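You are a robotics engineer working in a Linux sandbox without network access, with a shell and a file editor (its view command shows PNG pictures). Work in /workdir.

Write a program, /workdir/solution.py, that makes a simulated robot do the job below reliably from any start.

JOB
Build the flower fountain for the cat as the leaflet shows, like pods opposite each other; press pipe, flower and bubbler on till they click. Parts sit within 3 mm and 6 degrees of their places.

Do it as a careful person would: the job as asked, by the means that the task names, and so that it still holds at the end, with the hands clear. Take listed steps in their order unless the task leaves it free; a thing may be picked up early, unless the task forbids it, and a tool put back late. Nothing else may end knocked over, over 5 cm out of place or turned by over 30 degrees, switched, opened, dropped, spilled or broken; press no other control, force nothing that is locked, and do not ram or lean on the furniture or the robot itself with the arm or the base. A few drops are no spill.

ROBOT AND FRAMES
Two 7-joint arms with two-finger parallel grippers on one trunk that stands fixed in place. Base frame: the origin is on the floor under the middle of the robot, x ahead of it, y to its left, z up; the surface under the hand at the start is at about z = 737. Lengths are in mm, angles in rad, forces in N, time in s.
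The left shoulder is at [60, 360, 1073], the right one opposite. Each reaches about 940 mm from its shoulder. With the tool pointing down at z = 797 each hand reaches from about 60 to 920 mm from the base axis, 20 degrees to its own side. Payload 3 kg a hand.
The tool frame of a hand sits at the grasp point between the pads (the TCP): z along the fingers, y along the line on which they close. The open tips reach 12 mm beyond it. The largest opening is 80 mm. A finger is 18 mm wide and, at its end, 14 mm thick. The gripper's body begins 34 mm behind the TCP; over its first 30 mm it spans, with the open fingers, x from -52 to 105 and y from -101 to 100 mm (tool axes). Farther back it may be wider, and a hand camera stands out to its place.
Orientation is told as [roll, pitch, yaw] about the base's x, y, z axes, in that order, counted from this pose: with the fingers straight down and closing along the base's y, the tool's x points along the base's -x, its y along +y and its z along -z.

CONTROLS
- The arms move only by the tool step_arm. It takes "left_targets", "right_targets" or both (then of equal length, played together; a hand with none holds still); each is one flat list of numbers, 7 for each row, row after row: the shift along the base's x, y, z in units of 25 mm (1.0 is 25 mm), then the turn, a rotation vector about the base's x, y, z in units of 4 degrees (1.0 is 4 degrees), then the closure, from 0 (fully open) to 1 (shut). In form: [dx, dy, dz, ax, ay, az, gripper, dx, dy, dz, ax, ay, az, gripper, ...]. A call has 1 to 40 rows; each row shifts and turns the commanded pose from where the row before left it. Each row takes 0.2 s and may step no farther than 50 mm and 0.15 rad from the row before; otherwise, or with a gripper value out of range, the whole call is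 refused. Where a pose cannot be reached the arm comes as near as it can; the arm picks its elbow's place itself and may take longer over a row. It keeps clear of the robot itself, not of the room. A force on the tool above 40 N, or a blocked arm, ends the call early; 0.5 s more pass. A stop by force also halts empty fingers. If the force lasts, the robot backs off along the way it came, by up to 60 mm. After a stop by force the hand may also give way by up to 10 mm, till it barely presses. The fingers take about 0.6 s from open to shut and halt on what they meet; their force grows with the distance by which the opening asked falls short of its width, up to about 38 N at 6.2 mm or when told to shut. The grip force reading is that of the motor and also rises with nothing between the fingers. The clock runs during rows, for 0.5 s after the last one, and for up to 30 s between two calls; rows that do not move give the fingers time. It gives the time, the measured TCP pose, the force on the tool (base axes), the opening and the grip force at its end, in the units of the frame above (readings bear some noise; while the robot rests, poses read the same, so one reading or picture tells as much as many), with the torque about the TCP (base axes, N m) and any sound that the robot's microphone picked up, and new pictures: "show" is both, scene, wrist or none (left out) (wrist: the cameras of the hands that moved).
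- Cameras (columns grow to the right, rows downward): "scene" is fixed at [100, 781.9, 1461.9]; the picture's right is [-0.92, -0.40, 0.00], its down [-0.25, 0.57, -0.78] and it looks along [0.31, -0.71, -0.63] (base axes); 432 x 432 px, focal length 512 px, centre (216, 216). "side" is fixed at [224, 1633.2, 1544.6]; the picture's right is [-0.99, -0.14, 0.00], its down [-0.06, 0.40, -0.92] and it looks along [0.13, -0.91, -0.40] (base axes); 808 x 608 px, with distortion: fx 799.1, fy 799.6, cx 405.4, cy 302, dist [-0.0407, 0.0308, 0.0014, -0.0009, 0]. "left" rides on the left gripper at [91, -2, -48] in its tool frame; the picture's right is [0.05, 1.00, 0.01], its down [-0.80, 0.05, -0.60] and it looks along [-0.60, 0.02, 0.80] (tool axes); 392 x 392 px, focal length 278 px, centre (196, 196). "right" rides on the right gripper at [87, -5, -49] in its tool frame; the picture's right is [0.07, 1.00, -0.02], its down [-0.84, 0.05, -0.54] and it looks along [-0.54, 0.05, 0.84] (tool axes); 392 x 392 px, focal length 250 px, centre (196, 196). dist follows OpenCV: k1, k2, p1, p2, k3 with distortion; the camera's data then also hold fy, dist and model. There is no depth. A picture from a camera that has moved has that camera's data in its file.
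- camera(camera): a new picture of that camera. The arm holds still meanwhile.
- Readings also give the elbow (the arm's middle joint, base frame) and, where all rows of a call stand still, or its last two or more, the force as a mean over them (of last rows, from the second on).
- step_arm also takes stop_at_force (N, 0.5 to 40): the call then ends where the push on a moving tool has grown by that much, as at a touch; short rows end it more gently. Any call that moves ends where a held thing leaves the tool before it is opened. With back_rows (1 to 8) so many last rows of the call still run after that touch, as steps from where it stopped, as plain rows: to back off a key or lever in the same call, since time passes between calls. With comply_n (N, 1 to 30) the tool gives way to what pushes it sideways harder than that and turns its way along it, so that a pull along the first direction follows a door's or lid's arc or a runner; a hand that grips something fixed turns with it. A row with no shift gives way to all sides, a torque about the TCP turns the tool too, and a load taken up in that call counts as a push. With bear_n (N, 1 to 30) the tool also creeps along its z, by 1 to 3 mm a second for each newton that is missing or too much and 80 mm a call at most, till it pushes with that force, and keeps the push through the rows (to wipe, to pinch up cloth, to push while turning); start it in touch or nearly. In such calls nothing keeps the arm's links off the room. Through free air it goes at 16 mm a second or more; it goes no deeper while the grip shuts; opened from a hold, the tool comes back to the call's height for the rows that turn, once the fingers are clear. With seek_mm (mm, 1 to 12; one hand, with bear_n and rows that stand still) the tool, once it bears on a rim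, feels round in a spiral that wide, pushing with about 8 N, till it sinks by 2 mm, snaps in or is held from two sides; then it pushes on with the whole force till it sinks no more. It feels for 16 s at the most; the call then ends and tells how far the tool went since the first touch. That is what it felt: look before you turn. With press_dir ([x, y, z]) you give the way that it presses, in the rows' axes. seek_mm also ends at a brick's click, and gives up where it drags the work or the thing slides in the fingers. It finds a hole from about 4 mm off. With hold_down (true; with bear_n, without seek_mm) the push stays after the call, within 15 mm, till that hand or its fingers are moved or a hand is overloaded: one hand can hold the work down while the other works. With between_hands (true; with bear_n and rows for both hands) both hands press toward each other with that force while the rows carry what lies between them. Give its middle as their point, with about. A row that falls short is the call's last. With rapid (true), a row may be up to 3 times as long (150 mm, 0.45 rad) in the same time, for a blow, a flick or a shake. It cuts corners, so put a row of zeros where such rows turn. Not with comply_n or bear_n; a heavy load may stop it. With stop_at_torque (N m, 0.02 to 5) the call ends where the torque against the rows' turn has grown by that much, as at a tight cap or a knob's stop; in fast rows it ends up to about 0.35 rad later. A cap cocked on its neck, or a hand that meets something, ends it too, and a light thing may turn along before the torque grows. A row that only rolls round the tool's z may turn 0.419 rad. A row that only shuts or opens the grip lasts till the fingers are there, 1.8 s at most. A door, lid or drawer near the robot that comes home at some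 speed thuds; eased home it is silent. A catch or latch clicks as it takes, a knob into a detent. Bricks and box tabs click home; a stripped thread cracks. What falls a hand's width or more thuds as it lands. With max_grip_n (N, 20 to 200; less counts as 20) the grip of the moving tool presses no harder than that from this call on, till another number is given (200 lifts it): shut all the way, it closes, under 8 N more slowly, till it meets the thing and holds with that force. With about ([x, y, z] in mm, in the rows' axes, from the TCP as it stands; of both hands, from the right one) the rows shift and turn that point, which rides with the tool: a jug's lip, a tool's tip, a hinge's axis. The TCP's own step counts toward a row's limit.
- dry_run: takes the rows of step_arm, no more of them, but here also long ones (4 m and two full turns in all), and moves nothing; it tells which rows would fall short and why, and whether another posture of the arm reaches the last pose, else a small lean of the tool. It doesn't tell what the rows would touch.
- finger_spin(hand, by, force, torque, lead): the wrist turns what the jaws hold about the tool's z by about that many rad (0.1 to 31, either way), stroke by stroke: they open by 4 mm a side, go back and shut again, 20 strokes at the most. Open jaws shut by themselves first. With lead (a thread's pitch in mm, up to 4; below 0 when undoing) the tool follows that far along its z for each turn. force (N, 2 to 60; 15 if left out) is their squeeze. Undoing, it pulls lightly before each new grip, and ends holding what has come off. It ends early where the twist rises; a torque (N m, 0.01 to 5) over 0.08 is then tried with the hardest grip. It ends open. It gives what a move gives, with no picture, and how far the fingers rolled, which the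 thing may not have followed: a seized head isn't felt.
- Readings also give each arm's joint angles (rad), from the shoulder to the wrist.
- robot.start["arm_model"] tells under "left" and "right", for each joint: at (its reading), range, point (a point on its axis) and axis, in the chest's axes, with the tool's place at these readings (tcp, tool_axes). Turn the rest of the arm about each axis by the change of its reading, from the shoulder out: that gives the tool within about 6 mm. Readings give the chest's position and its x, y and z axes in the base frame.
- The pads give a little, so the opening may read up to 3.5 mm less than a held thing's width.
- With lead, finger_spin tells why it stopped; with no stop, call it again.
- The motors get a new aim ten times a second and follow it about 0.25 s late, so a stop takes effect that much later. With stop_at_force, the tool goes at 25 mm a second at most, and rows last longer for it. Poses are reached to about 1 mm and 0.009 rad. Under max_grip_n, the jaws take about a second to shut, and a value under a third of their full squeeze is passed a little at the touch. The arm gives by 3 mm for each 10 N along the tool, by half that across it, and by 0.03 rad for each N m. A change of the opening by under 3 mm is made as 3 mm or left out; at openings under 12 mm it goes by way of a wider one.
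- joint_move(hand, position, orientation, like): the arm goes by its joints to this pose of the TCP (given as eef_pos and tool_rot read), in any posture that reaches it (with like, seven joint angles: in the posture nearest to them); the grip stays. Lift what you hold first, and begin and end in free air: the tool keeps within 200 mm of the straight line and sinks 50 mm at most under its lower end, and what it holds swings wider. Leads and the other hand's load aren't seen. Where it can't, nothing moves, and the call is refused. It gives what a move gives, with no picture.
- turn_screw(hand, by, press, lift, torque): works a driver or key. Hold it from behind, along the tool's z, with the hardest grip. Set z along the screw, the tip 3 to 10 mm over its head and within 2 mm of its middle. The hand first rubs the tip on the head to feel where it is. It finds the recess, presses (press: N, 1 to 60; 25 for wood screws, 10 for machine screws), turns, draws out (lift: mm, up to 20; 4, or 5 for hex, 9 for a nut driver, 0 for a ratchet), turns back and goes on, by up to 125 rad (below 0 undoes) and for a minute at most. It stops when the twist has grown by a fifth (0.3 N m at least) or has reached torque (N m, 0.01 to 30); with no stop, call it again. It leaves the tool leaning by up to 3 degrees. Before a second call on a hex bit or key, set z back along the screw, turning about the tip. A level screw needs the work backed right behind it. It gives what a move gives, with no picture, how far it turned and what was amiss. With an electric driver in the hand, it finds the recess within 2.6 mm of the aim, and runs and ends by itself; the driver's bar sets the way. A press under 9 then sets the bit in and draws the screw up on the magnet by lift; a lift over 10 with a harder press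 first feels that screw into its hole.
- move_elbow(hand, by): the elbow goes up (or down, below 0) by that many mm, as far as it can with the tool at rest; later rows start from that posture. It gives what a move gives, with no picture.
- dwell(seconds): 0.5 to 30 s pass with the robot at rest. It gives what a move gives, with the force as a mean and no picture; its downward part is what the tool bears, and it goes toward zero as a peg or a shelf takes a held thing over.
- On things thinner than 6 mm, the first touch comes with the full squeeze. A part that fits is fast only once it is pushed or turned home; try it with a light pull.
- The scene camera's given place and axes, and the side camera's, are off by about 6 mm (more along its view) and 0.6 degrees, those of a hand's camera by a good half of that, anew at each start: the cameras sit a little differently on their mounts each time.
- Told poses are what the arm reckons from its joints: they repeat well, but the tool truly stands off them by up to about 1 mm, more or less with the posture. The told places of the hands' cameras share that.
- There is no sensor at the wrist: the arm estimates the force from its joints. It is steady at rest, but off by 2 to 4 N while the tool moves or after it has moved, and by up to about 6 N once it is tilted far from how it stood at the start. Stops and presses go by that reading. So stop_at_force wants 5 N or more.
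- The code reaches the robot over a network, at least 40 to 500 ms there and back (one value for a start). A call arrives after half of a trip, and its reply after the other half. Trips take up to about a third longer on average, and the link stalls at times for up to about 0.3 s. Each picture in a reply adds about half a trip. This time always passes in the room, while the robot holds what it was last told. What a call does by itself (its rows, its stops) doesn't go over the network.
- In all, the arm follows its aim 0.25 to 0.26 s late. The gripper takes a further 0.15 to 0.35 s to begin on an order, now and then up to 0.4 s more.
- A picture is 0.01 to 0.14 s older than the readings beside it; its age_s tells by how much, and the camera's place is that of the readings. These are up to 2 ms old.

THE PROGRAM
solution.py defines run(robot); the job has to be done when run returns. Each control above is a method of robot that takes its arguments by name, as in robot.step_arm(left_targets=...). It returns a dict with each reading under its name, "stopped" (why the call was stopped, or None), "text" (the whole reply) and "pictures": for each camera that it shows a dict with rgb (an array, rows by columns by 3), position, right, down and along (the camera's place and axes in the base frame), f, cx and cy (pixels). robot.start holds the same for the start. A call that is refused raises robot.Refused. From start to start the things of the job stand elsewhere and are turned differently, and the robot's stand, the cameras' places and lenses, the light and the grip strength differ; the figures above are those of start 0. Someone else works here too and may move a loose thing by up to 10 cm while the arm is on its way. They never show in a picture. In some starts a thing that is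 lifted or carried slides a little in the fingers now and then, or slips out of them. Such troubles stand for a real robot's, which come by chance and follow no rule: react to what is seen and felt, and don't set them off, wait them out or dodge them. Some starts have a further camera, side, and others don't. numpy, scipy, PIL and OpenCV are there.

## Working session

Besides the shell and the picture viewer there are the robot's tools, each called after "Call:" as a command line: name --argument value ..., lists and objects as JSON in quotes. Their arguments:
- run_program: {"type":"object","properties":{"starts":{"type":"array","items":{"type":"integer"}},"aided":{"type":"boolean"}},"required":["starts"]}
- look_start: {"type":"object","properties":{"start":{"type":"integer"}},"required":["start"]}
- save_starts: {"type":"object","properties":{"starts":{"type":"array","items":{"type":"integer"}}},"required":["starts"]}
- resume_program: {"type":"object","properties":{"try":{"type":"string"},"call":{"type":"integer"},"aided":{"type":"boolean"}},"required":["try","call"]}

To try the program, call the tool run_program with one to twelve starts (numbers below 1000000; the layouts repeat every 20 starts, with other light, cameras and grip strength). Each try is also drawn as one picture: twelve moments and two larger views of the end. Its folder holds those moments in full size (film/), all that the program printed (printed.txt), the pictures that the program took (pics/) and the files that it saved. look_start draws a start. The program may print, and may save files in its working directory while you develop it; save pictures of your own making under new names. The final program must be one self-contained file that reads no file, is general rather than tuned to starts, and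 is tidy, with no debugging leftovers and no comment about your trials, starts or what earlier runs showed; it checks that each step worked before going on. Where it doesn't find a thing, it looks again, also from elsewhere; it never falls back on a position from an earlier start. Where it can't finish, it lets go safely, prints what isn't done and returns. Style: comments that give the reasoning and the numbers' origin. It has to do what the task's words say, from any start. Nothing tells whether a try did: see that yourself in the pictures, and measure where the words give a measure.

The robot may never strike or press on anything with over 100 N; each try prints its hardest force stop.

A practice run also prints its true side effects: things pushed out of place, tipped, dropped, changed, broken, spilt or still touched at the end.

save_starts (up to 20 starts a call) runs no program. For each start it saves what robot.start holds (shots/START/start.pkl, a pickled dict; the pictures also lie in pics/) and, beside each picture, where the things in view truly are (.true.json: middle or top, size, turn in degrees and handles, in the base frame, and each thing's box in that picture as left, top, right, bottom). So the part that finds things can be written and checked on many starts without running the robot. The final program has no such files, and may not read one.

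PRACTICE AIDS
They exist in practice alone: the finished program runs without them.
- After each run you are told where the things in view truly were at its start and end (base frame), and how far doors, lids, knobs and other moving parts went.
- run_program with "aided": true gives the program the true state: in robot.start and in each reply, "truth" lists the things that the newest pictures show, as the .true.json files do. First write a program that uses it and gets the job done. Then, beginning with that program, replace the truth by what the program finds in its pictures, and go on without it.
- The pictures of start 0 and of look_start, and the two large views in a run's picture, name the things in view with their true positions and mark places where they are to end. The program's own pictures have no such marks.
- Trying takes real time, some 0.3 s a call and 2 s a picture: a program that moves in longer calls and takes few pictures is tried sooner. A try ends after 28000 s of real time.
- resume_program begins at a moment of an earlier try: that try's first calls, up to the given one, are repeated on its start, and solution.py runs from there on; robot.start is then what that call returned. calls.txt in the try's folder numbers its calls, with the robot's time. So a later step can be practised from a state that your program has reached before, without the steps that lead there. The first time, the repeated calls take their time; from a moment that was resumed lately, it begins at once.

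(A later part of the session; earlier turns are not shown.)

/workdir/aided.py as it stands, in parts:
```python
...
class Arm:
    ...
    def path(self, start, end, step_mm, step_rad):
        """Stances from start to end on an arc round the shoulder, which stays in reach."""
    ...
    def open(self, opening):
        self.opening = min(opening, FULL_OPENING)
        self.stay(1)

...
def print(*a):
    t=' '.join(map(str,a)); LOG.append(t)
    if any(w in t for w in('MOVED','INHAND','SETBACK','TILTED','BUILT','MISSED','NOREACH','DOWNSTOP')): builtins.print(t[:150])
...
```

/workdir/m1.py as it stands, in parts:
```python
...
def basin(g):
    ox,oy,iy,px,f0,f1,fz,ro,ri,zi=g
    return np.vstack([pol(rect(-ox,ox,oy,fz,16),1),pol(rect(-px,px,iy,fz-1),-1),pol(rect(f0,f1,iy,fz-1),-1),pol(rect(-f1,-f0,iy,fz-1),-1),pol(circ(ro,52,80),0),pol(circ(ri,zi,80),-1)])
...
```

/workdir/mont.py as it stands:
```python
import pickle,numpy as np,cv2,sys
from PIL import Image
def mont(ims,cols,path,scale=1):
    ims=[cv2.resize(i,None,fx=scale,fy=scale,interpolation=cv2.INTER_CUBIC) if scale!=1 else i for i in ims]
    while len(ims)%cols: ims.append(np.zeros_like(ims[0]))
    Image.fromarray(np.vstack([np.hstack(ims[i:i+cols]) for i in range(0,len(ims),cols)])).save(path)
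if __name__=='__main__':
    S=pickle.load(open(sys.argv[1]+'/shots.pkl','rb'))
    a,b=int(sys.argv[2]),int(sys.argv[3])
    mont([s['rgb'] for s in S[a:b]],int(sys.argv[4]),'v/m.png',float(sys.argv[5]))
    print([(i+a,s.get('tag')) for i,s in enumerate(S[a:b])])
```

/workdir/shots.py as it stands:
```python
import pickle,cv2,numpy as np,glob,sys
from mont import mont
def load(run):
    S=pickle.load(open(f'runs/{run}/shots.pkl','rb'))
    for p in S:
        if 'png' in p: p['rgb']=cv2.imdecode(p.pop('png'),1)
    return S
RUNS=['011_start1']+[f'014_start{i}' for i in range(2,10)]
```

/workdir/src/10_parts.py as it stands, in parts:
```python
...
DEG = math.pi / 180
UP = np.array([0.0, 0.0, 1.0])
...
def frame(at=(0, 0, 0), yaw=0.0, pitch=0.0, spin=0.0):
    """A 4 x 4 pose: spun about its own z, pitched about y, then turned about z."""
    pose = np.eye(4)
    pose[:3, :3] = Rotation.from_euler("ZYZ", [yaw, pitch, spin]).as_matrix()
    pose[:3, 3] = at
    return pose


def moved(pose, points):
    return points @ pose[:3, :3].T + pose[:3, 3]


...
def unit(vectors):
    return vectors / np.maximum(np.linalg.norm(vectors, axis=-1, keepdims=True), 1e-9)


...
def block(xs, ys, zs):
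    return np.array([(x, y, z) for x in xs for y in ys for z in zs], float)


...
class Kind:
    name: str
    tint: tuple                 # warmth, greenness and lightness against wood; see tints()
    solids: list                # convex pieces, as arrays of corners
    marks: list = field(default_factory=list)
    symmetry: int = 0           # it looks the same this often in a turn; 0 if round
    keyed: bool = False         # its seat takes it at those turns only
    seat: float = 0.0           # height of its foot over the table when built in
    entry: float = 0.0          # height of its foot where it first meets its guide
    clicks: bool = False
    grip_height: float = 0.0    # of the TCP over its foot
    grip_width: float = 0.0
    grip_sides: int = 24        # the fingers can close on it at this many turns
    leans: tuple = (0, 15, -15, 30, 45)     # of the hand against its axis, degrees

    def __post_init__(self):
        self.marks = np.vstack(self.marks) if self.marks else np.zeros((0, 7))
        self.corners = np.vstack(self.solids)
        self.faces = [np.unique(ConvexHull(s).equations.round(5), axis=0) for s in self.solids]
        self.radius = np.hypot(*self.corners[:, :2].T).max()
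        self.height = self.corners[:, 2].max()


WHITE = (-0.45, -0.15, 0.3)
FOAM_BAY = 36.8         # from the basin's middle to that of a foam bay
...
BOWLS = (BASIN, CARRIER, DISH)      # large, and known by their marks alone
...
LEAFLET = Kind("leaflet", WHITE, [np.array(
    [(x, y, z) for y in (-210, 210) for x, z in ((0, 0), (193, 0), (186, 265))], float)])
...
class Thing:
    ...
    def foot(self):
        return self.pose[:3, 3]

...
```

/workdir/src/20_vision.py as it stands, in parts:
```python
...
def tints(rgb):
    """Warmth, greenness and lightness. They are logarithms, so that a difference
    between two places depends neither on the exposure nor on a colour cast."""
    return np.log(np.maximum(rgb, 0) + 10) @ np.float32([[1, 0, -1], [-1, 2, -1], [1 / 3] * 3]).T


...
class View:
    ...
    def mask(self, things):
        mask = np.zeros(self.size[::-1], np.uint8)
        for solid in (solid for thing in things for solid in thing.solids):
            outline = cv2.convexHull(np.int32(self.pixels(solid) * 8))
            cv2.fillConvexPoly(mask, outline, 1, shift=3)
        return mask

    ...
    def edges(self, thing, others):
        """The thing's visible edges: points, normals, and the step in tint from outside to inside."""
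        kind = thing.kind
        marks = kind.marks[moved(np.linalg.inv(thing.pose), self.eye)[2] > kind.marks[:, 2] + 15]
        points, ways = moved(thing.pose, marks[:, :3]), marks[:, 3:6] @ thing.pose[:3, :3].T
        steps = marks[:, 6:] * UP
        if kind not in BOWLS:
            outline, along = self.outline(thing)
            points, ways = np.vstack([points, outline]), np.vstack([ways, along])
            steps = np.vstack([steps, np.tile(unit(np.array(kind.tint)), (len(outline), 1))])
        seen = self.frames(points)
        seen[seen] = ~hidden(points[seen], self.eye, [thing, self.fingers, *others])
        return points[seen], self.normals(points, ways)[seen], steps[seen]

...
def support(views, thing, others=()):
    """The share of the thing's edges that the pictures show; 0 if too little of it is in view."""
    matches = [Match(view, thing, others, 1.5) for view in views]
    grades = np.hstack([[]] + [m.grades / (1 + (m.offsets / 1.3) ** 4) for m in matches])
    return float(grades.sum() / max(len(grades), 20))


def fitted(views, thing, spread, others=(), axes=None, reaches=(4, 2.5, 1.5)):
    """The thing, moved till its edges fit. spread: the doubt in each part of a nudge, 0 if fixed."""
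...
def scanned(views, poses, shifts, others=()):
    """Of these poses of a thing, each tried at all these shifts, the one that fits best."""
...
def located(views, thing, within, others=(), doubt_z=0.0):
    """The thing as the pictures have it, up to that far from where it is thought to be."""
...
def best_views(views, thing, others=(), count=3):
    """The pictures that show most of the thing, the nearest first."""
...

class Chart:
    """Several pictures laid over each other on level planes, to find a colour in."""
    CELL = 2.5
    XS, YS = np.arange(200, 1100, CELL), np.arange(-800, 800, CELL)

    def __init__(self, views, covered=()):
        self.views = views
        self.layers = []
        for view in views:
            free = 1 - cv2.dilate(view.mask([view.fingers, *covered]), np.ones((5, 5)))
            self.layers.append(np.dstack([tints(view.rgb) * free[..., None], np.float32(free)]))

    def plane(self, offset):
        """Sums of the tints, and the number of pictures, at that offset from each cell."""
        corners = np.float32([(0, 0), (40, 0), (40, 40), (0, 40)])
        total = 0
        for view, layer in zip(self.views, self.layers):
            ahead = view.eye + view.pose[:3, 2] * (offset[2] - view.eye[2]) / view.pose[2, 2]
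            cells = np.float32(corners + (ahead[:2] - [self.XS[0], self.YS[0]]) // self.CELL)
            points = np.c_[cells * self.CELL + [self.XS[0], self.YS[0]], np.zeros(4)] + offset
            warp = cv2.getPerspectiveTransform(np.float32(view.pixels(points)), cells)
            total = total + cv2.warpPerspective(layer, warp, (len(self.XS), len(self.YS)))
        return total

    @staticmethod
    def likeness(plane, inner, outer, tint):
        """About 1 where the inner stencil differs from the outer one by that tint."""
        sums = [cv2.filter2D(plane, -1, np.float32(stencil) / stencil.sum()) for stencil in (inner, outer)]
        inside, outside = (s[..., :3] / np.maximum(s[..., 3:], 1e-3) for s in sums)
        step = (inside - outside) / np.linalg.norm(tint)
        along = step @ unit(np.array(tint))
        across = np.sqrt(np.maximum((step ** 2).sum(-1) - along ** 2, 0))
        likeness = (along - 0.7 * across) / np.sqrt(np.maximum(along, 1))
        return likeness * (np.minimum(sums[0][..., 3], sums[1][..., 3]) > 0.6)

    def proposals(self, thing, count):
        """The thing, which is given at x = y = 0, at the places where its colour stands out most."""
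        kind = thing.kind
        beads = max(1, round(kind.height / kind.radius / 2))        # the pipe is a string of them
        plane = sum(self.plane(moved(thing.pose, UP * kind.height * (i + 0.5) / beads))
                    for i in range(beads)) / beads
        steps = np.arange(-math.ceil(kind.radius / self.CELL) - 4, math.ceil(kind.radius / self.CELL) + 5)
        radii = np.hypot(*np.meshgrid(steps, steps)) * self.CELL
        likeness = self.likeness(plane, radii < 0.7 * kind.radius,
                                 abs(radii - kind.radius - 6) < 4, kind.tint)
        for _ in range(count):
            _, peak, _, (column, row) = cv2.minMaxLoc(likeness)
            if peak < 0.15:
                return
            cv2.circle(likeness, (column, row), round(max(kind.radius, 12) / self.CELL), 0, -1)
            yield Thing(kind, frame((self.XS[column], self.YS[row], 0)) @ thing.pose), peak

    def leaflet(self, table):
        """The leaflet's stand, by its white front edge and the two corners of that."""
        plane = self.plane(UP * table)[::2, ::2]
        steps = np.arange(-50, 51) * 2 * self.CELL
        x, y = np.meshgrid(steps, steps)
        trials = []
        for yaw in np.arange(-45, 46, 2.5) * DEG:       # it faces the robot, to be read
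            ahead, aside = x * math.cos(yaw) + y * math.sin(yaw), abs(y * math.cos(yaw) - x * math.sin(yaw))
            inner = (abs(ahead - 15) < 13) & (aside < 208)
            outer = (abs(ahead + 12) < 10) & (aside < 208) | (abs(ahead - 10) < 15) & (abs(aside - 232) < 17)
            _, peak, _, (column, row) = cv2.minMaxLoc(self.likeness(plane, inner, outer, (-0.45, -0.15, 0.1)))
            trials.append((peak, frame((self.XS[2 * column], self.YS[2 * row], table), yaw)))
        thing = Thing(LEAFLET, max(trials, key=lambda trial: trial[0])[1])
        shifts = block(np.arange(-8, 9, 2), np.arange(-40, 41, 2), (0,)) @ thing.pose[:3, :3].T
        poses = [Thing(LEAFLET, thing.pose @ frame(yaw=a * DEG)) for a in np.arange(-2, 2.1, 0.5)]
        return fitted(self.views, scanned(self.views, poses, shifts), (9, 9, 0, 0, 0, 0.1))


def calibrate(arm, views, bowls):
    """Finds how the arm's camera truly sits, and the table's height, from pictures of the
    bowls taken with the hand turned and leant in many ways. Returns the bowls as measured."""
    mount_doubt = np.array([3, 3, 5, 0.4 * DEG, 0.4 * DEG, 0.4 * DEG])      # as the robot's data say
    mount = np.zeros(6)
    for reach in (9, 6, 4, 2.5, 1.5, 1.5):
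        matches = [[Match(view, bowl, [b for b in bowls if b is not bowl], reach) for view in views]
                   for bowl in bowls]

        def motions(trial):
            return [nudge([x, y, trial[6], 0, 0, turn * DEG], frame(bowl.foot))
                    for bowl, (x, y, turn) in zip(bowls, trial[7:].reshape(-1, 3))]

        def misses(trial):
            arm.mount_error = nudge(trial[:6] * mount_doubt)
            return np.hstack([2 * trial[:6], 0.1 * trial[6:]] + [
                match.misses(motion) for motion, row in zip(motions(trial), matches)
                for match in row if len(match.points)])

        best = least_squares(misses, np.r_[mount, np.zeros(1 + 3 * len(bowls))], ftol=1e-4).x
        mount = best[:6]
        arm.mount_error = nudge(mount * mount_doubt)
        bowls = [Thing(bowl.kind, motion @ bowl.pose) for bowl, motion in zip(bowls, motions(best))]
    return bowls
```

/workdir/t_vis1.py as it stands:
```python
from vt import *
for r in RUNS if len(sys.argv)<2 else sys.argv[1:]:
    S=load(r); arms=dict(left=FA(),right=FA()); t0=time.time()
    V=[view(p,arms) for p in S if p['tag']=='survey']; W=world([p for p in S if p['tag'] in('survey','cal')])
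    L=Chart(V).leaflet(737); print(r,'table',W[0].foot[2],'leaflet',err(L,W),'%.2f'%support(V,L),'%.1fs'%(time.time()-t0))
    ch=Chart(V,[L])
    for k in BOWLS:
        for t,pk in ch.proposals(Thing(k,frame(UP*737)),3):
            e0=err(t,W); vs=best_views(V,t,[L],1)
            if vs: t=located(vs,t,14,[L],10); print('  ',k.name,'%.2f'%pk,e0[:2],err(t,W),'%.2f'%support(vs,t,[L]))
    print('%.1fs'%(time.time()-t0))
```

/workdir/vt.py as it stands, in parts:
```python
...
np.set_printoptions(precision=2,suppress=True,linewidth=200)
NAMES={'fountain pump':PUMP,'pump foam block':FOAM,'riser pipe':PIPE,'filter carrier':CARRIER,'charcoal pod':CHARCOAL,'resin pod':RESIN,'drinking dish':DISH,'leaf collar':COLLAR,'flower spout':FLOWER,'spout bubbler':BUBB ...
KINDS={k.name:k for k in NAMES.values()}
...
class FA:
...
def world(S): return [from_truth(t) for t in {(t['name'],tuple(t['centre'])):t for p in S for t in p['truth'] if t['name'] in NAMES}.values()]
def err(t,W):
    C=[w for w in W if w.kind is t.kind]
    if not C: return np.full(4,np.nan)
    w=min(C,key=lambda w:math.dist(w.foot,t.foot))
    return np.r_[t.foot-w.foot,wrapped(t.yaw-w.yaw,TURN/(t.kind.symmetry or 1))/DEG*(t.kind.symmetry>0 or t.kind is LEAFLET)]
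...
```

View /workdir/v/m.png

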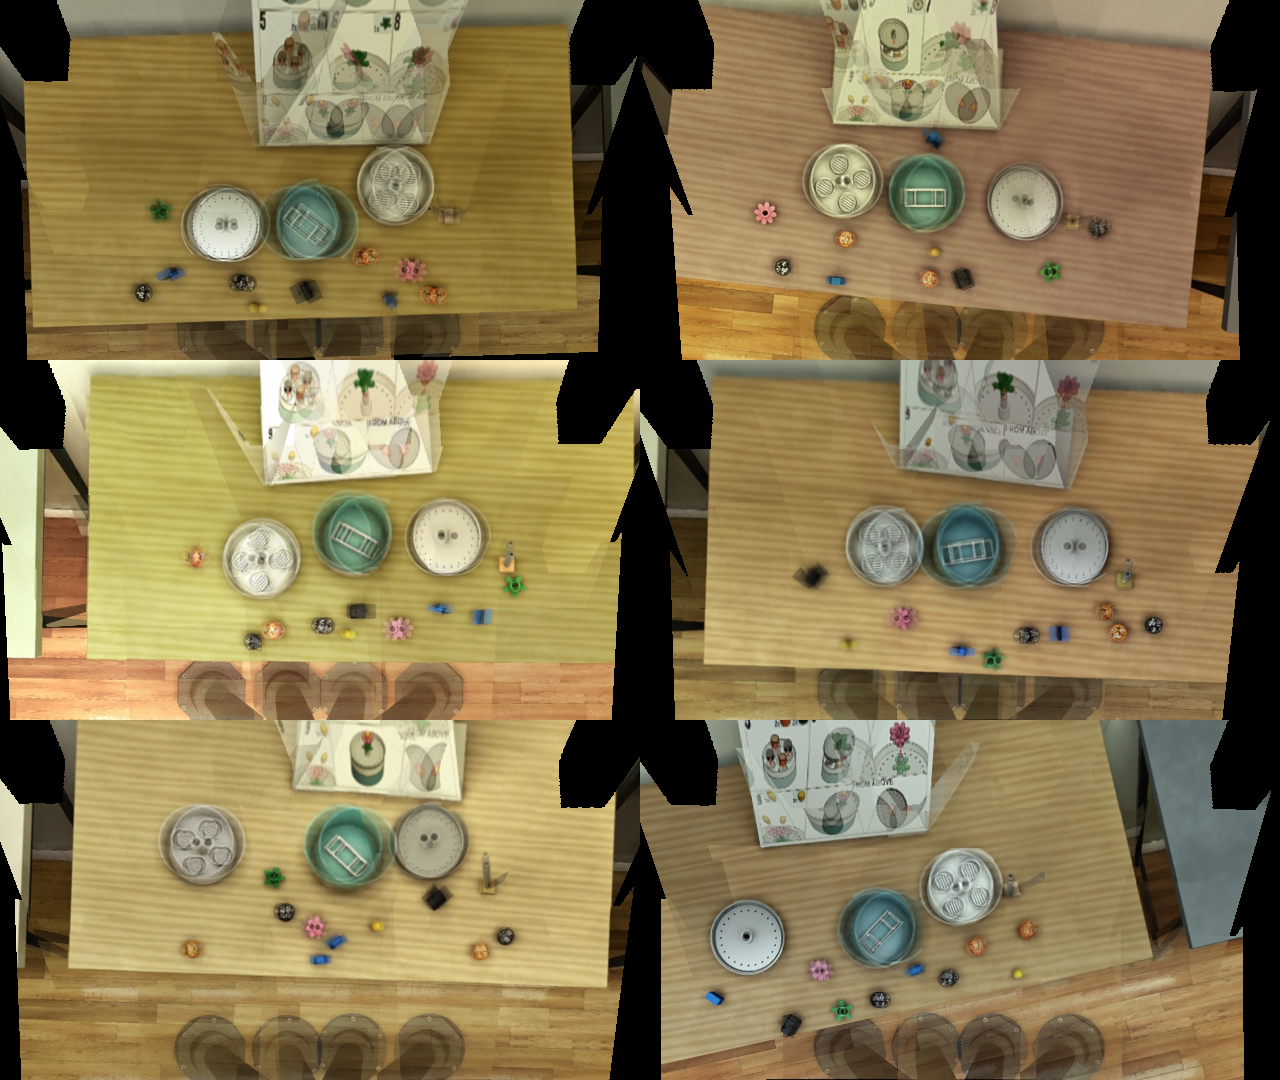

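```bash
cd /workdir && python - <<'E'
p='src/20_vision.py'; s=open(p).read()
a=s.index('class Chart:'); b=s.index('def calibrate')
s=s[:a]+'''class Chart:
    """Several pictures laid over each other on level planes, to find a colour in."""
    CELL = 2.5
    XS, YS = np.arange(200, 1100, CELL), np.arange(-850, 850, CELL)
    WEIGHTS = np.float32([1, 1, 0.5])       # shade changes the lightness most

    def __init__(self, views, table, covered=()):
        self.views, self.table, self.layers = views, table, []
        middle = (abs(self.YS) < 650)[:, None] & (abs(self.XS - 680) < 300)
        for view in views:
            free = np.float32(1 - cv2.dilate(view.mask([view.fingers, *covered]), np.ones((5, 5))))
            tint = tints(view.rgb)
            seen = self.flattened(view, np.dstack([tint, free]), UP * table)[middle]
            wood = seen[(seen[:, 3] > 0.99) & (seen[:, 0] > 0.28), :3]      # any wood is warm
            if len(wood):
                self.layers.append((view, (tint - np.median(wood, axis=0)) * self.WEIGHTS, free))

    def flattened(self, view, image, offset):
        """What the image has at that offset from each cell."""
        lens = np.array([[view.focal, 0, view.centre[0]], [0, view.focal, view.centre[1]], [0, 0, 1]])
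        cells = np.array([[self.CELL, 0, 0], [0, self.CELL, 0], offset + [self.XS[0], self.YS[0], 0] - view.eye])
        return cv2.warpPerspective(image, lens @ (cells @ view.pose[:3, :3]).T, (len(self.XS), len(self.YS)),
                                   flags=cv2.INTER_LINEAR | cv2.WARP_INVERSE_MAP)

    def likeness(self, tint, offsets):
        """From 0 to 1, how much of that tint the pictures have at those offsets from each cell."""
        tint = np.float32(tint) * self.WEIGHTS
        total = np.zeros((len(self.YS), len(self.XS), 2), np.float32)
        for view, steps, free in self.layers:
            along = steps @ tint / (tint @ tint)
            across = np.linalg.norm(steps - along[..., None] * tint, axis=-1) / np.linalg.norm(tint)
            image = np.dstack([np.clip(2 * along - 1.5 * across - 0.3, 0, 1) * free, free])
            for offset in offsets:
                total += self.flattened(view, image, offset)
        return total[..., 0] / np.maximum(total[..., 1], len(offsets))

    @staticmethod
    def mean(likeness, stencil):
        return cv2.filter2D(likeness, -1, np.float32(stencil) / stencil.sum())

    def proposals(self, thing, count):
        """The thing, which is given at x = y = 0, at the places where its colour stands out most."""
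        kind = thing.kind
        beads = max(1, round(kind.height / kind.radius / 2))        # the pipe is a string of them
        likeness = self.likeness(
            kind.tint, moved(thing.pose, np.outer((np.arange(beads) + 0.5) / beads, UP * kind.height)))
        size = math.ceil((kind.radius + 10) / self.CELL)
        radii = np.hypot(*np.mgrid[-size:size + 1, -size:size + 1]) * self.CELL
        merit = (self.mean(likeness, np.clip(kind.radius - radii, 0, 8))
                 - self.mean(likeness, abs(radii - kind.radius - 6) < 4))
        for _ in range(count):
            _, peak, _, (column, row) = cv2.minMaxLoc(merit)
            if peak < 0.1:
                return
            cv2.circle(merit, (column, row), round(max(1.3 * kind.radius, 20) / self.CELL), 0, -1)
            yield Thing(kind, frame((self.XS[column], self.YS[row], 0)) @ thing.pose), peak

    def leaflet(self):
        """The leaflet's stand: a white strip with wood before it and, unlike a wall, at both ends."""
        likeness = self.likeness(LEAFLET.tint, [UP * self.table])[::2, ::2]
        y, x = np.mgrid[-50:51, -50:51] * 2 * self.CELL
        trials = []
        for yaw in np.arange(-45, 46, 2.5) * DEG:       # it faces the robot, to be read
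            ahead, aside = x * math.cos(yaw) + y * math.sin(yaw), y * math.cos(yaw) - x * math.sin(yaw)
            strip, before, left, right = (
                self.mean(likeness, (abs(ahead - a) < 12) & (abs(aside - b) < half))
                for a, b, half in ((14, 0, 208), (-14, 0, 208), (10, 230, 18), (10, -230, 18)))
            _, peak, _, (column, row) = cv2.minMaxLoc(strip - before - 0.4 * (left + right))
            trials.append((peak, frame((self.XS[2 * column], self.YS[2 * row], self.table), yaw)))
        pose = max(trials, key=lambda trial: trial[0])[1]
        shifts = block(np.arange(-8, 9, 2), np.arange(-40, 41, 2), (0,)) @ pose[:3, :3].T
        poses = [Thing(LEAFLET, pose @ frame(yaw=a * DEG)) for a in np.arange(-2, 2.1, 0.5)]
        return fitted(self.views, scanned(self.views, poses, shifts), (9, 9, 0, 0, 0, 0.1))


'''+s[b:]
open(p,'w').write(s)
E
sed -i 's/L=Chart(V).leaflet(737)/L=Chart(V,737).leaflet()/; s/ch=Chart(V,\[L\])/ch=Chart(V,737,[L])/' t_vis1.py; python t_vis1.py
```

```text
011_start1 table 747.0 leaflet [282.22 527.17 -10.     0.48] 0.39 0.6s
   basin 0.49 [9.  5.5] [-0.29  3.07  4.49  0.  ] 0.95
   basin 0.31 [531.5  30.5] [518.22  26.3  -14.22  34.37] 0.38
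   basin 0.18 [ 566.5 -122. ] [ 554.51 -136.06   -9.06  -75.56] 0.27
   filter carrier 0.58 [-2.5  5.5] [-2.37  5.68  3.01 -0.76] 0.95
   filter carrier 0.55 [-75. 218.] [-72.98 219.28 -13.29  -5.69] 0.30
   filter carrier 0.51 [-92.5 423. ] [-85.37 426.65  -4.37 -42.74] 0.37
   drinking dish 0.67 [  97.5 -420. ] [  92.42 -419.82   -2.17    2.07] 0.46
   drinking dish 0.65 [5. 5.] [2.92 1.75 4.69 0.07] 0.99
   drinking dish 0.59 [  10.  -202.5] [   1.05 -191.32   -5.74   -1.49] 0.28
2.3s
014_start2 table 731.0 leaflet [-245.2  -133.57    6.    -12.85] 0.20 0.7s
   basin 0.14 [-44.    9.5] [-29.8   14.04   1.79  54.62] 0.24
   filter carrier 0.12 [-19.  -10.5] [-1.22 -1.88 -2.38 -0.53] 0.94
   drinking dish 0.15 [ 53.5 450. ] [ 48.83 451.14   2.66   4.52] 0.47
1.4s
014_start3 table 744.0 leaflet [ 4.82 -7.13 -7.    0.31] 0.57 0.7s
   basin 0.51 [ 8.5 -3.5] [-4.35 -4.92  0.82 -0.16] 0.96
   filter carrier 0.63 [ 506.5 -684. ] [ 496.7  -690.27   -6.03  -20.69] 0.05
   filter carrier 0.58 [-3.5 -9. ] [-3.58  0.02  5.58 -1.13] 0.74
   filter carrier 0.57 [  46.5 -461.5] [  54.64 -459.57   -8.42   40.7 ] 0.33
   drinking dish 0.73 [ 2. -2.] [-3.6  -3.93 -0.84  0.06] 0.98
   drinking dish 0.68 [-55.5 455.5] [-58.02 457.55  -0.92  -4.73] 0.48
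   drinking dish 0.62 [ 449.5 -222. ] [ 452.01 -231.97   -4.12    1.45] 0.06
1.8s
014_start4 table 748.0 leaflet [ 16.29   4.44 -11.     0.03] 0.59 0.6s
   basin 0.47 [9.5 0.5] [ 1.35 -0.13  2.09 -0.41] 0.96
   basin 0.40 [  14.5 -269.5] [   7.2  -277.45  -13.2   -63.94] 0.37
   basin 0.27 [ 14.5 200.5] [  5.82 197.08 -13.28  37.76] 0.60
   filter carrier 0.68 [   4.5 -467.5] [   9.84 -463.35  -10.3     1.93] 0.31
   filter carrier 0.57 [484.5  47.5] [472.3   32.36 -13.55  23.8 ] 0.07
   filter carrier 0.54 [484.5 390. ] [470.   404.08 -13.78  31.85] 0.05
   drinking dish 0.77 [ 9.5 -2. ] [ 2.07  0.51  2.16 -0.29] 0.98
   drinking dish 0.57 [  4.5 460.5] [  0.76 469.49  -0.79   3.55] 0.46
   drinking dish 0.56 [479.5 520.5] [483.76 504.78 -12.83   1.12] 0.10
2.2s
014_start5 table 739.0 leaflet [ 8.25  5.85 -2.   -0.45] 0.60 0.6s
   basin 0.45 [11.   9.5] [ 0.36  3.08  0.71 -0.2 ] 0.95
   filter carrier 0.60 [   2.5 -558.5] [  15.19 -562.42   -6.22  -26.27] 0.29
   filter carrier 0.49 [-12.5   6.5] [-1.12  5.05 -1.71  0.16] 0.87
   filter carrier 0.34 [ 72.5 489. ] [ 85.78 491.33  -2.35 -23.34] 0.06
   drinking dish 0.58 [5. 4.] [ 2.69  4.58 -0.11  0.18] 0.91
   drinking dish 0.54 [  2.5 561.5] [  2.2  563.42  -5.34   6.44] 0.56
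   drinking dish 0.32 [  70. 1059.] [  83.7  1053.55   -1.81   -4.59] 0.14
1.6s
014_start6 table 731.0 leaflet [ 4.9  -0.87  6.   -0.1 ] 0.75 0.6s
   basin 0.61 [ 8.5 -3.5] [ 3.53 -2.57  2.33 -0.52] 0.96
   basin 0.30 [  41.  -818.5] [  46.24 -810.33    9.28  -34.54] 0.09
   basin 0.24 [-11.5 324. ] [-17.66 314.11  -4.33  76.97] 0.30
   filter carrier 0.68 [-114.  516.] [-118.16  523.55    4.58  -11.78] 0.33
   filter carrier 0.53 [-4.  -1.5] [ 2.88 -2.2   3.85 -0.23] 0.93
   filter carrier 0.53 [-84. 191.] [-72.2  177.38   1.69 -12.26] 0.34
   drinking dish 0.91 [ 4.5 -1.5] [ 4.43 -2.19  1.65 -0.03] 0.99
   drinking dish 0.70 [ 124.5 -529. ] [ 131.81 -539.37   -0.8    -0.77] 0.61
   drinking dish 0.56 [  39.5 -336.5] [  23.21 -326.56   17.4     6.99] 0.40
2.2s
014_start7 table 742.0 leaflet [ 3.57 -2.33 -5.   -0.21] 0.54 0.6s
   basin 0.59 [7.  6.5] [-0.99 -1.25 -2.39  0.16] 0.98
   basin 0.18 [482. 334.] [468.12 345.28  -5.14 -76.91] 0.11
   basin 0.18 [ 584.5 -181. ] [ 568.72 -165.95   -7.8   -29.02] 0.08
   filter carrier 0.67 [  29.5 -479.5] [  36.84 -480.53   -2.19   -9.81] 0.33
   filter carrier 0.59 [14.5  5.5] [ 0.01  0.06 -1.53 -0.86] 0.93
   filter carrier 0.37 [  -50.5 -1104.5] [  -48.83 -1100.54    -7.51   -44.99] 0.07
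   drinking dish 0.77 [-29.5 476.5] [-29.5  475.72  -9.88  -1.84] 0.57
   drinking dish 0.71 [-2.  -3.5] [ 0.37  0.08  8.43 -0.28] 0.99
2.2s
014_start8 table 738.0 leaflet [ 1.81 -0.48 -1.   -0.4 ] 0.55 0.6s
   basin 0.58 [ 9. -5.] [-0.91 -3.06 -1.64 -0.24] 0.96
   filter carrier 0.75 [-239.5  668.5] [-239.45  674.21    1.85   -4.68] 0.36
   filter carrier 0.56 [345.5 761. ] [332.39 776.27  -4.24 -18.79] 0.07
   filter carrier 0.55 [-4.5  6. ] [-2.83  0.87 10.18  0.45] 0.90
   drinking dish 0.84 [-0.5 -0.5] [-1.38 -1.7  -2.77  0.4 ] 0.99
   drinking dish 0.55 [579.5  77. ] [565.63  89.81   0.11   5.  ] 0.11
   drinking dish 0.53 [ 252. -683.] [ 244.12 -681.02    3.74    1.33] 0.55
1.7s
014_start9 table 748.0 leaflet [ 10.34  -3.17 -11.    -0.1 ] 0.52 0.6s
   basin 0.50 [4.5 4. ] [-3.69 -0.11  4.63  0.51] 0.98
   basin 0.14 [ 347.  -438.5] [ 335.38 -424.86  -10.25    7.66] 0.14
   filter carrier 0.65 [-224.5 -405. ] [-222.67 -398.51   -7.76   32.93] 0.31
   filter carrier 0.54 [-4.5  2.5] [-0.52  0.68 -3.33  0.29] 0.92
   filter carrier 0.47 [-124.5  655. ] [-120.51  643.26  -11.07   24.61] 0.07
   drinking dish 0.76 [ 4. -4.] [-3.08 -0.53  3.28 -0.37] 0.98
   drinking dish 0.57 [224. 401.] [235.42 399.39  -7.76   2.6 ] 0.57
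   drinking dish 0.46 [ 494.  -251.5] [ 485.12 -239.42  -11.98   -0.48] 0.10
2.1s
```

```bash
cd /workdir && python - <<'E'
import re
p='src/10_parts.py'; s=open(p).read()
for n,t in dict(basin='(-0.25, 0.4, -0.1)',pump='(0.1, 0.05, -1.0)',pipe='(0.2, 0.1, -0.35)',flower='(0.35, -0.6, 0.1)',bubbler='(1.25, 0.95, 0.0)').items()|{('foam block','(-1.0, 0.2, -0.3)'),('charcoal pod','(0.2, 0.1, -0.7)'),('resin pod','(1.2, 0.2, -0.1)'),('leaf collar','(0.05, 1.3, -0.6)')}:
    s,c=re.subn(r'"%s", \([^)]*\)'%n,'"%s", %s'%(n,t),s); assert c==1
s=s.replace("WHITE = (-0.45, -0.15, 0.3)","WHITE, WOOD = (0.1, 0.1, 0.25), (0.55, 0.2, 0.0)").replace("# warmth, greenness and lightness against wood; see tints()","# warmth, greenness, and lightness against the table")
open(p,'w').write(s)
p='src/20_vision.py'; s=open(p).read()
s=s.replace("unit(np.array(kind.tint))","unit(np.subtract(kind.tint, WOOD))")
s=s.replace("""                self.layers.append((view, (tint - np.median(wood, axis=0)) * self.WEIGHTS, free))
""","""                wood = np.median(wood, axis=0)
                self.layers.append((view, wood * [1, 1, 0], (tint - wood) * self.WEIGHTS, free))
""")
s=s.replace("""        tint = np.float32(tint) * self.WEIGHTS
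""","")
s=s.replace("""        for view, steps, free in self.layers:
            along = steps @ tint / (tint @ tint)
            across = np.linalg.norm(steps - along[..., None] * tint, axis=-1) / np.linalg.norm(tint)
""","""        for view, wood, steps, free in self.layers:
            step = np.float32(tint - wood) * self.WEIGHTS
            along = steps @ step / (step @ step)
            across = np.linalg.norm(steps - along[..., None] * step, axis=-1) / np.linalg.norm(step)
""")
s=s.replace("def leaflet(self):","def leaflet(self, basin):")
s=s.replace("""        trials = []
        for yaw in np.arange(-45""","""        xs, ys = np.meshgrid(self.XS[::2] - basin.foot[0], self.YS[::2] - basin.foot[1])
        behind_basin = np.uint8((xs > 0) & (np.hypot(xs, ys) < 420))
        trials = []
        for yaw in np.arange(-45""").replace("0.4 * (left + right))","0.4 * (left + right), behind_basin)")
open(p,'w').write(s)
E
cat > t_vis1.py <<'E'
from vt import *
import os
CAL=pickle.load(open('v/cal.pkl','rb')) if os.path.exists('v/cal.pkl') else {}
for r in RUNS if len(sys.argv)<2 else sys.argv[1:]:
    S=load(r); arms=dict(left=FA(),right=FA()); t0=time.time()
    V=[view(p,arms) for p in S if p['tag']=='survey']; W=world([p for p in S if p['tag'] in('survey','cal')])
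    ch=Chart(V,737); B=[]; print(r,'table',W[0].foot[2])
    for k in BOWLS:
        C=[]
        for t,pk in ch.proposals(Thing(k,frame(UP*737)),5):
            vs=best_views(V,t,[],1)
            if vs: t=located(vs,t,16,[],10); C.append((support(vs,t),pk,t))
        print('  ',k.name,[('%.2f/%.2f'%c[:2]) for c in C]); B.append(max(C,key=lambda c:c[0])[2])
    z=np.mean([b.foot[2] for b in B])
    for b in B: b.pose[2,3]=z
    B=[located(best_views(V,b,B,2),b,6,[]) for b in B]; R=[]
    for h,a in arms.items():
        vs=[view(p,arms) for p in S if p['tag'] in('survey','cal') and p['hand']==h]
        B2=calibrate(a,vs,B); R.append(B2)
        print('  ',h,len(vs),a.mount_error[:3,3],Rotation.from_matrix(a.mount_error[:3,:3]).as_rotvec()/DEG,*[err(b,W) for b in B2],np.array([support(vs,b,[o for o in B2 if o is not b]) for b in B2]))
    z=np.mean([B2[0].foot[2] for B2 in R]); CAL[r]=dict(z=z,**{h:a.mount_error for h,a in arms.items()})
    L=Chart(V,z,B2).leaflet(B2[0]); print('   leaflet',err(L,W),'%.2f'%support(V,L),'%.1fs'%(time.time()-t0))
pickle.dump(CAL,open('v/cal.pkl','wb'))
E
python t_vis1.py
```

```text
011_start1 table 747.0
   basin ['0.95/0.53', '0.58/0.31', '0.36/0.26', '0.40/0.21', '0.06/0.21']
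   filter carrier ['0.33/0.59', '0.95/0.56', '0.37/0.53', '0.03/0.51', '0.07/0.38']
   drinking dish ['0.46/0.67', '0.99/0.67', '0.26/0.61', '0.06/0.57', '0.10/0.40']
   left 11 [-0.35 -2.29  4.9 ] [ 0.13 -0.21 -0.22] [-0.7   0.78 -0.77  0.03] [ 0.16  0.56 -0.77 -0.16] [-0.28  0.13 -0.77  0.26] [0.94 0.91 0.96]
   right 12 [-3.38 -1.34  3.42] [-0.19 -0.12 -0.44] [-0.51  0.47 -0.61  0.  ] [-0.01  0.63 -0.61 -0.35] [-0.09  0.2  -0.61  0.28] [0.92 0.92 0.88]
   leaflet [ 2.55  0.99 -0.69  0.11] 0.78 5.7s
014_start2 table 731.0
   basin ['0.97/0.67']
   filter carrier ['0.35/0.61', '0.05/0.29', '0.41/0.27', '0.94/0.27', '0.08/0.25']
   drinking dish ['0.97/0.71', '0.48/0.34', '0.08/0.29', '0.10/0.28', '0.38/0.27']
   left 11 [ 0.47  2.59 -3.3 ] [-0.02  0.17 -0.14] [ 0.5   0.23 -0.03 -0.18] [ 0.55 -0.   -0.03 -0.33] [-0.04 -0.34 -0.03 -0.34] [0.94 0.91 0.93]
   right 12 [ 2.64 -1.34  8.23] [0.22 0.01 0.39] [-0.46  0.9  -0.77 -0.13] [-0.76  1.12 -0.77 -0.43] [-0.78  0.33 -0.77 -0.22] [0.93 0.84 0.93]
   leaflet [ 3.87  1.92 -0.4  -0.4 ] 0.66 4.8s
014_start3 table 744.0
   basin ['0.96/0.47', '0.58/0.22', '0.39/0.17', '0.08/0.16']
   filter carrier ['0.05/0.62', '0.34/0.57', '0.74/0.56', '0.06/0.50', '0.03/0.44']
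   drinking dish ['0.98/0.74', '0.48/0.68', '0.06/0.61', '0.11/0.49', '0.05/0.45']
   left 12 [1.48 0.52 4.21] [-0.04 -0.12 -0.83] [-0.43 -0.2   0.15 -0.21] [-0.7  -0.23  0.15 -0.4 ] [-0.29 -0.17  0.15 -0.07] [0.95 0.81 0.87]
   right 12 [1.7  1.01 2.72] [-0.24  0.21  0.27] [-0.01 -1.04 -0.76 -0.4 ] [ 0.48 -0.85 -0.76 -0.71] [-0.16 -0.73 -0.76 -0.06] [0.93 0.84 0.93]
   leaflet [ 3.47 -1.65 -0.31  0.22] 0.68 5.6s
014_start4 table 748.0
   basin ['0.96/0.47', '0.37/0.33', '0.58/0.33', '0.06/0.26', '0.24/0.18']
   filter carrier ['0.31/0.64', '0.05/0.54', '0.93/0.52', '0.29/0.49', '0.06/0.43']
   drinking dish ['0.98/0.76', '0.46/0.56', '0.26/0.54', '0.07/0.52', '0.09/0.43']
   left 12 [ 2.03 -2.87  1.85] [ 0.1  -0.3   0.27] [ 0.18  0.16 -1.26 -0.24] [-0.16  0.08 -0.26 -0.43] [ 0.28  0.44 -0.26 -0.39] [0.93 0.89 0.84]
   right 12 [-2.   -1.02  1.29] [ 0.23  0.26 -0.04] [-0.12  0.05 -0.82 -0.3 ] [-0.13  0.52  0.18 -0.63] [-0.12  0.46  0.18 -0.18] [0.94 0.88 0.98]
   leaflet [ 4.53  1.71 -0.04  0.18] 0.72 6.1s
014_start5 table 739.0
   basin ['0.50/0.46', '0.31/0.12', '0.43/0.11']
   filter carrier ['0.29/0.67', '0.87/0.51', '0.26/0.35', '0.18/0.34', '0.07/0.34']
   drinking dish ['0.91/0.67', '0.56/0.58', '0.22/0.35', '0.13/0.32', '0.24/0.30']
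   left 7 [-1.07  3.25  0.57] [ 0.29 -0.5   0.03] [16.16 17.84 -1.49 -0.27] [ 0.27  0.54 -1.49 -0.11] [ 0.62  1.73 -1.49  0.05] [0.49 0.85 0.88]
   right 12 [-3.73 -0.   -0.79] [ 0.2  -0.04  0.37] [16.28 17.01 -1.26 -0.57] [ 0.46  2.22 -1.26 -1.09] [-0.    0.37 -1.26 -0.19] [0.45 0.92 0.89]
   leaflet [ 6.39  0.1  -1.37 -0.42] 0.65 5.2s
014_start6 table 731.0
   basin ['0.96/0.60', '0.10/0.36', '0.48/0.28', '0.10/0.28', '0.02/0.26']
   filter carrier ['0.33/0.66', '0.35/0.57', '0.93/0.55', '0.06/0.49', '0.06/0.37']
   drinking dish ['0.99/0.91', '0.48/0.72', '0.35/0.60', '0.10/0.49']
   left 11 [ 1.74 -2.65  0.86] [ 0.3   0.14 -0.09] [-0.31  0.11 -0.44 -0.37] [ 0.16 -0.05 -0.44 -0.02] [ 0.21  0.15 -0.44  0.06] [0.94 0.9  0.97]
   right 11 [0.45 1.17 5.27] [0.25 0.13 0.49] [-0.21 -0.46 -0.66 -0.36] [-0.29 -0.53 -0.66 -0.31] [ 0.67  0.92 -0.66  0.08] [0.91 0.92 0.56]
   leaflet [ 3.17  2.5  -0.55 -0.07] 0.79 5.4s
014_start7 table 742.0
   basin ['0.98/0.58', '0.18/0.17', '0.28/0.17', '0.16/0.10']
   filter carrier ['0.34/0.66', '0.34/0.59', '0.93/0.58', '0.10/0.42']
   drinking dish ['0.57/0.81', '0.99/0.72', '0.34/0.59', '0.17/0.41']
   left 11 [-0.1  -0.29 -2.37] [-0.08  0.12 -0.37] [ 0.12 -0.1  -1.34  0.41] [-0.53 -0.54 -1.34 -0.46] [-0.12 -0.51 -1.34  0.2 ] [0.92 0.9  0.89]
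   right 12 [-0.71 -4.34  8.13] [-0.09  0.05 -0.29] [ 0.71 -0.91 -0.66  0.26] [ 0.77 -0.89 -0.66 -0.58] [-0.07 -1.11 -0.66 -0.01] [0.93 0.84 0.95]
   leaflet [ 2.91 -1.15 -1.   -0.09] 0.69 5.0s
014_start8 table 738.0
   basin ['0.96/0.47']
   filter carrier ['0.36/0.75', '0.08/0.66', '0.90/0.55', '0.10/0.50']
   drinking dish ['0.99/0.84', '0.12/0.65', '0.55/0.53', '0.13/0.49']
   left 12 [ 2.9  -0.34 -0.93] [-0.26 -0.05  0.19] [ 0.71 -0.51 -1.36 -0.54] [ 1.23 -1.56 -1.36  0.39] [ 0.52  0.6  -1.36  0.27] [0.92 0.89 0.99]
   right 9 [ 1.93 -2.29 10.67] [ 0.09 -0.37 -0.1 ] [ 0.32 -0.62 -1.38 -0.58] [ 0.52 -0.74 -1.38  0.35] [ 0.14 -0.28 -1.38 -1.76] [0.92 0.88 0.57]
   leaflet [ 5.16 -1.3  -1.37 -0.43] 0.63 4.1s
014_start9 table 748.0
   basin ['0.97/0.50', '0.68/0.16', '0.15/0.14', '0.33/0.12']
   filter carrier ['0.31/0.62', '0.92/0.54', '0.07/0.45', '0.32/0.41', '0.29/0.41']
   drinking dish ['0.98/0.76', '0.58/0.56', '0.10/0.46', '0.34/0.39', '0.25/0.38']
   left 9 [-0.16  1.86 -2.53] [ 0.07 -0.07 -0.13] [-0.95  0.81 -1.54  0.43] [-0.05  0.05 -1.54  0.57] [-0.73  0.71 -1.54 -0.47] [0.94 0.91 0.89]
   right 12 [-0.19  0.23  5.1 ] [-0.12 -0.04  0.17] [ 0.28 -0.3  -0.59  0.29] [ 1.38 -0.82 -0.59  0.33] [ 0.26 -0.31 -0.59 -0.57] [0.93 0.87 0.96]
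   leaflet [ 3.74 -5.02 -1.06  0.03] 0.73 5.2s
```

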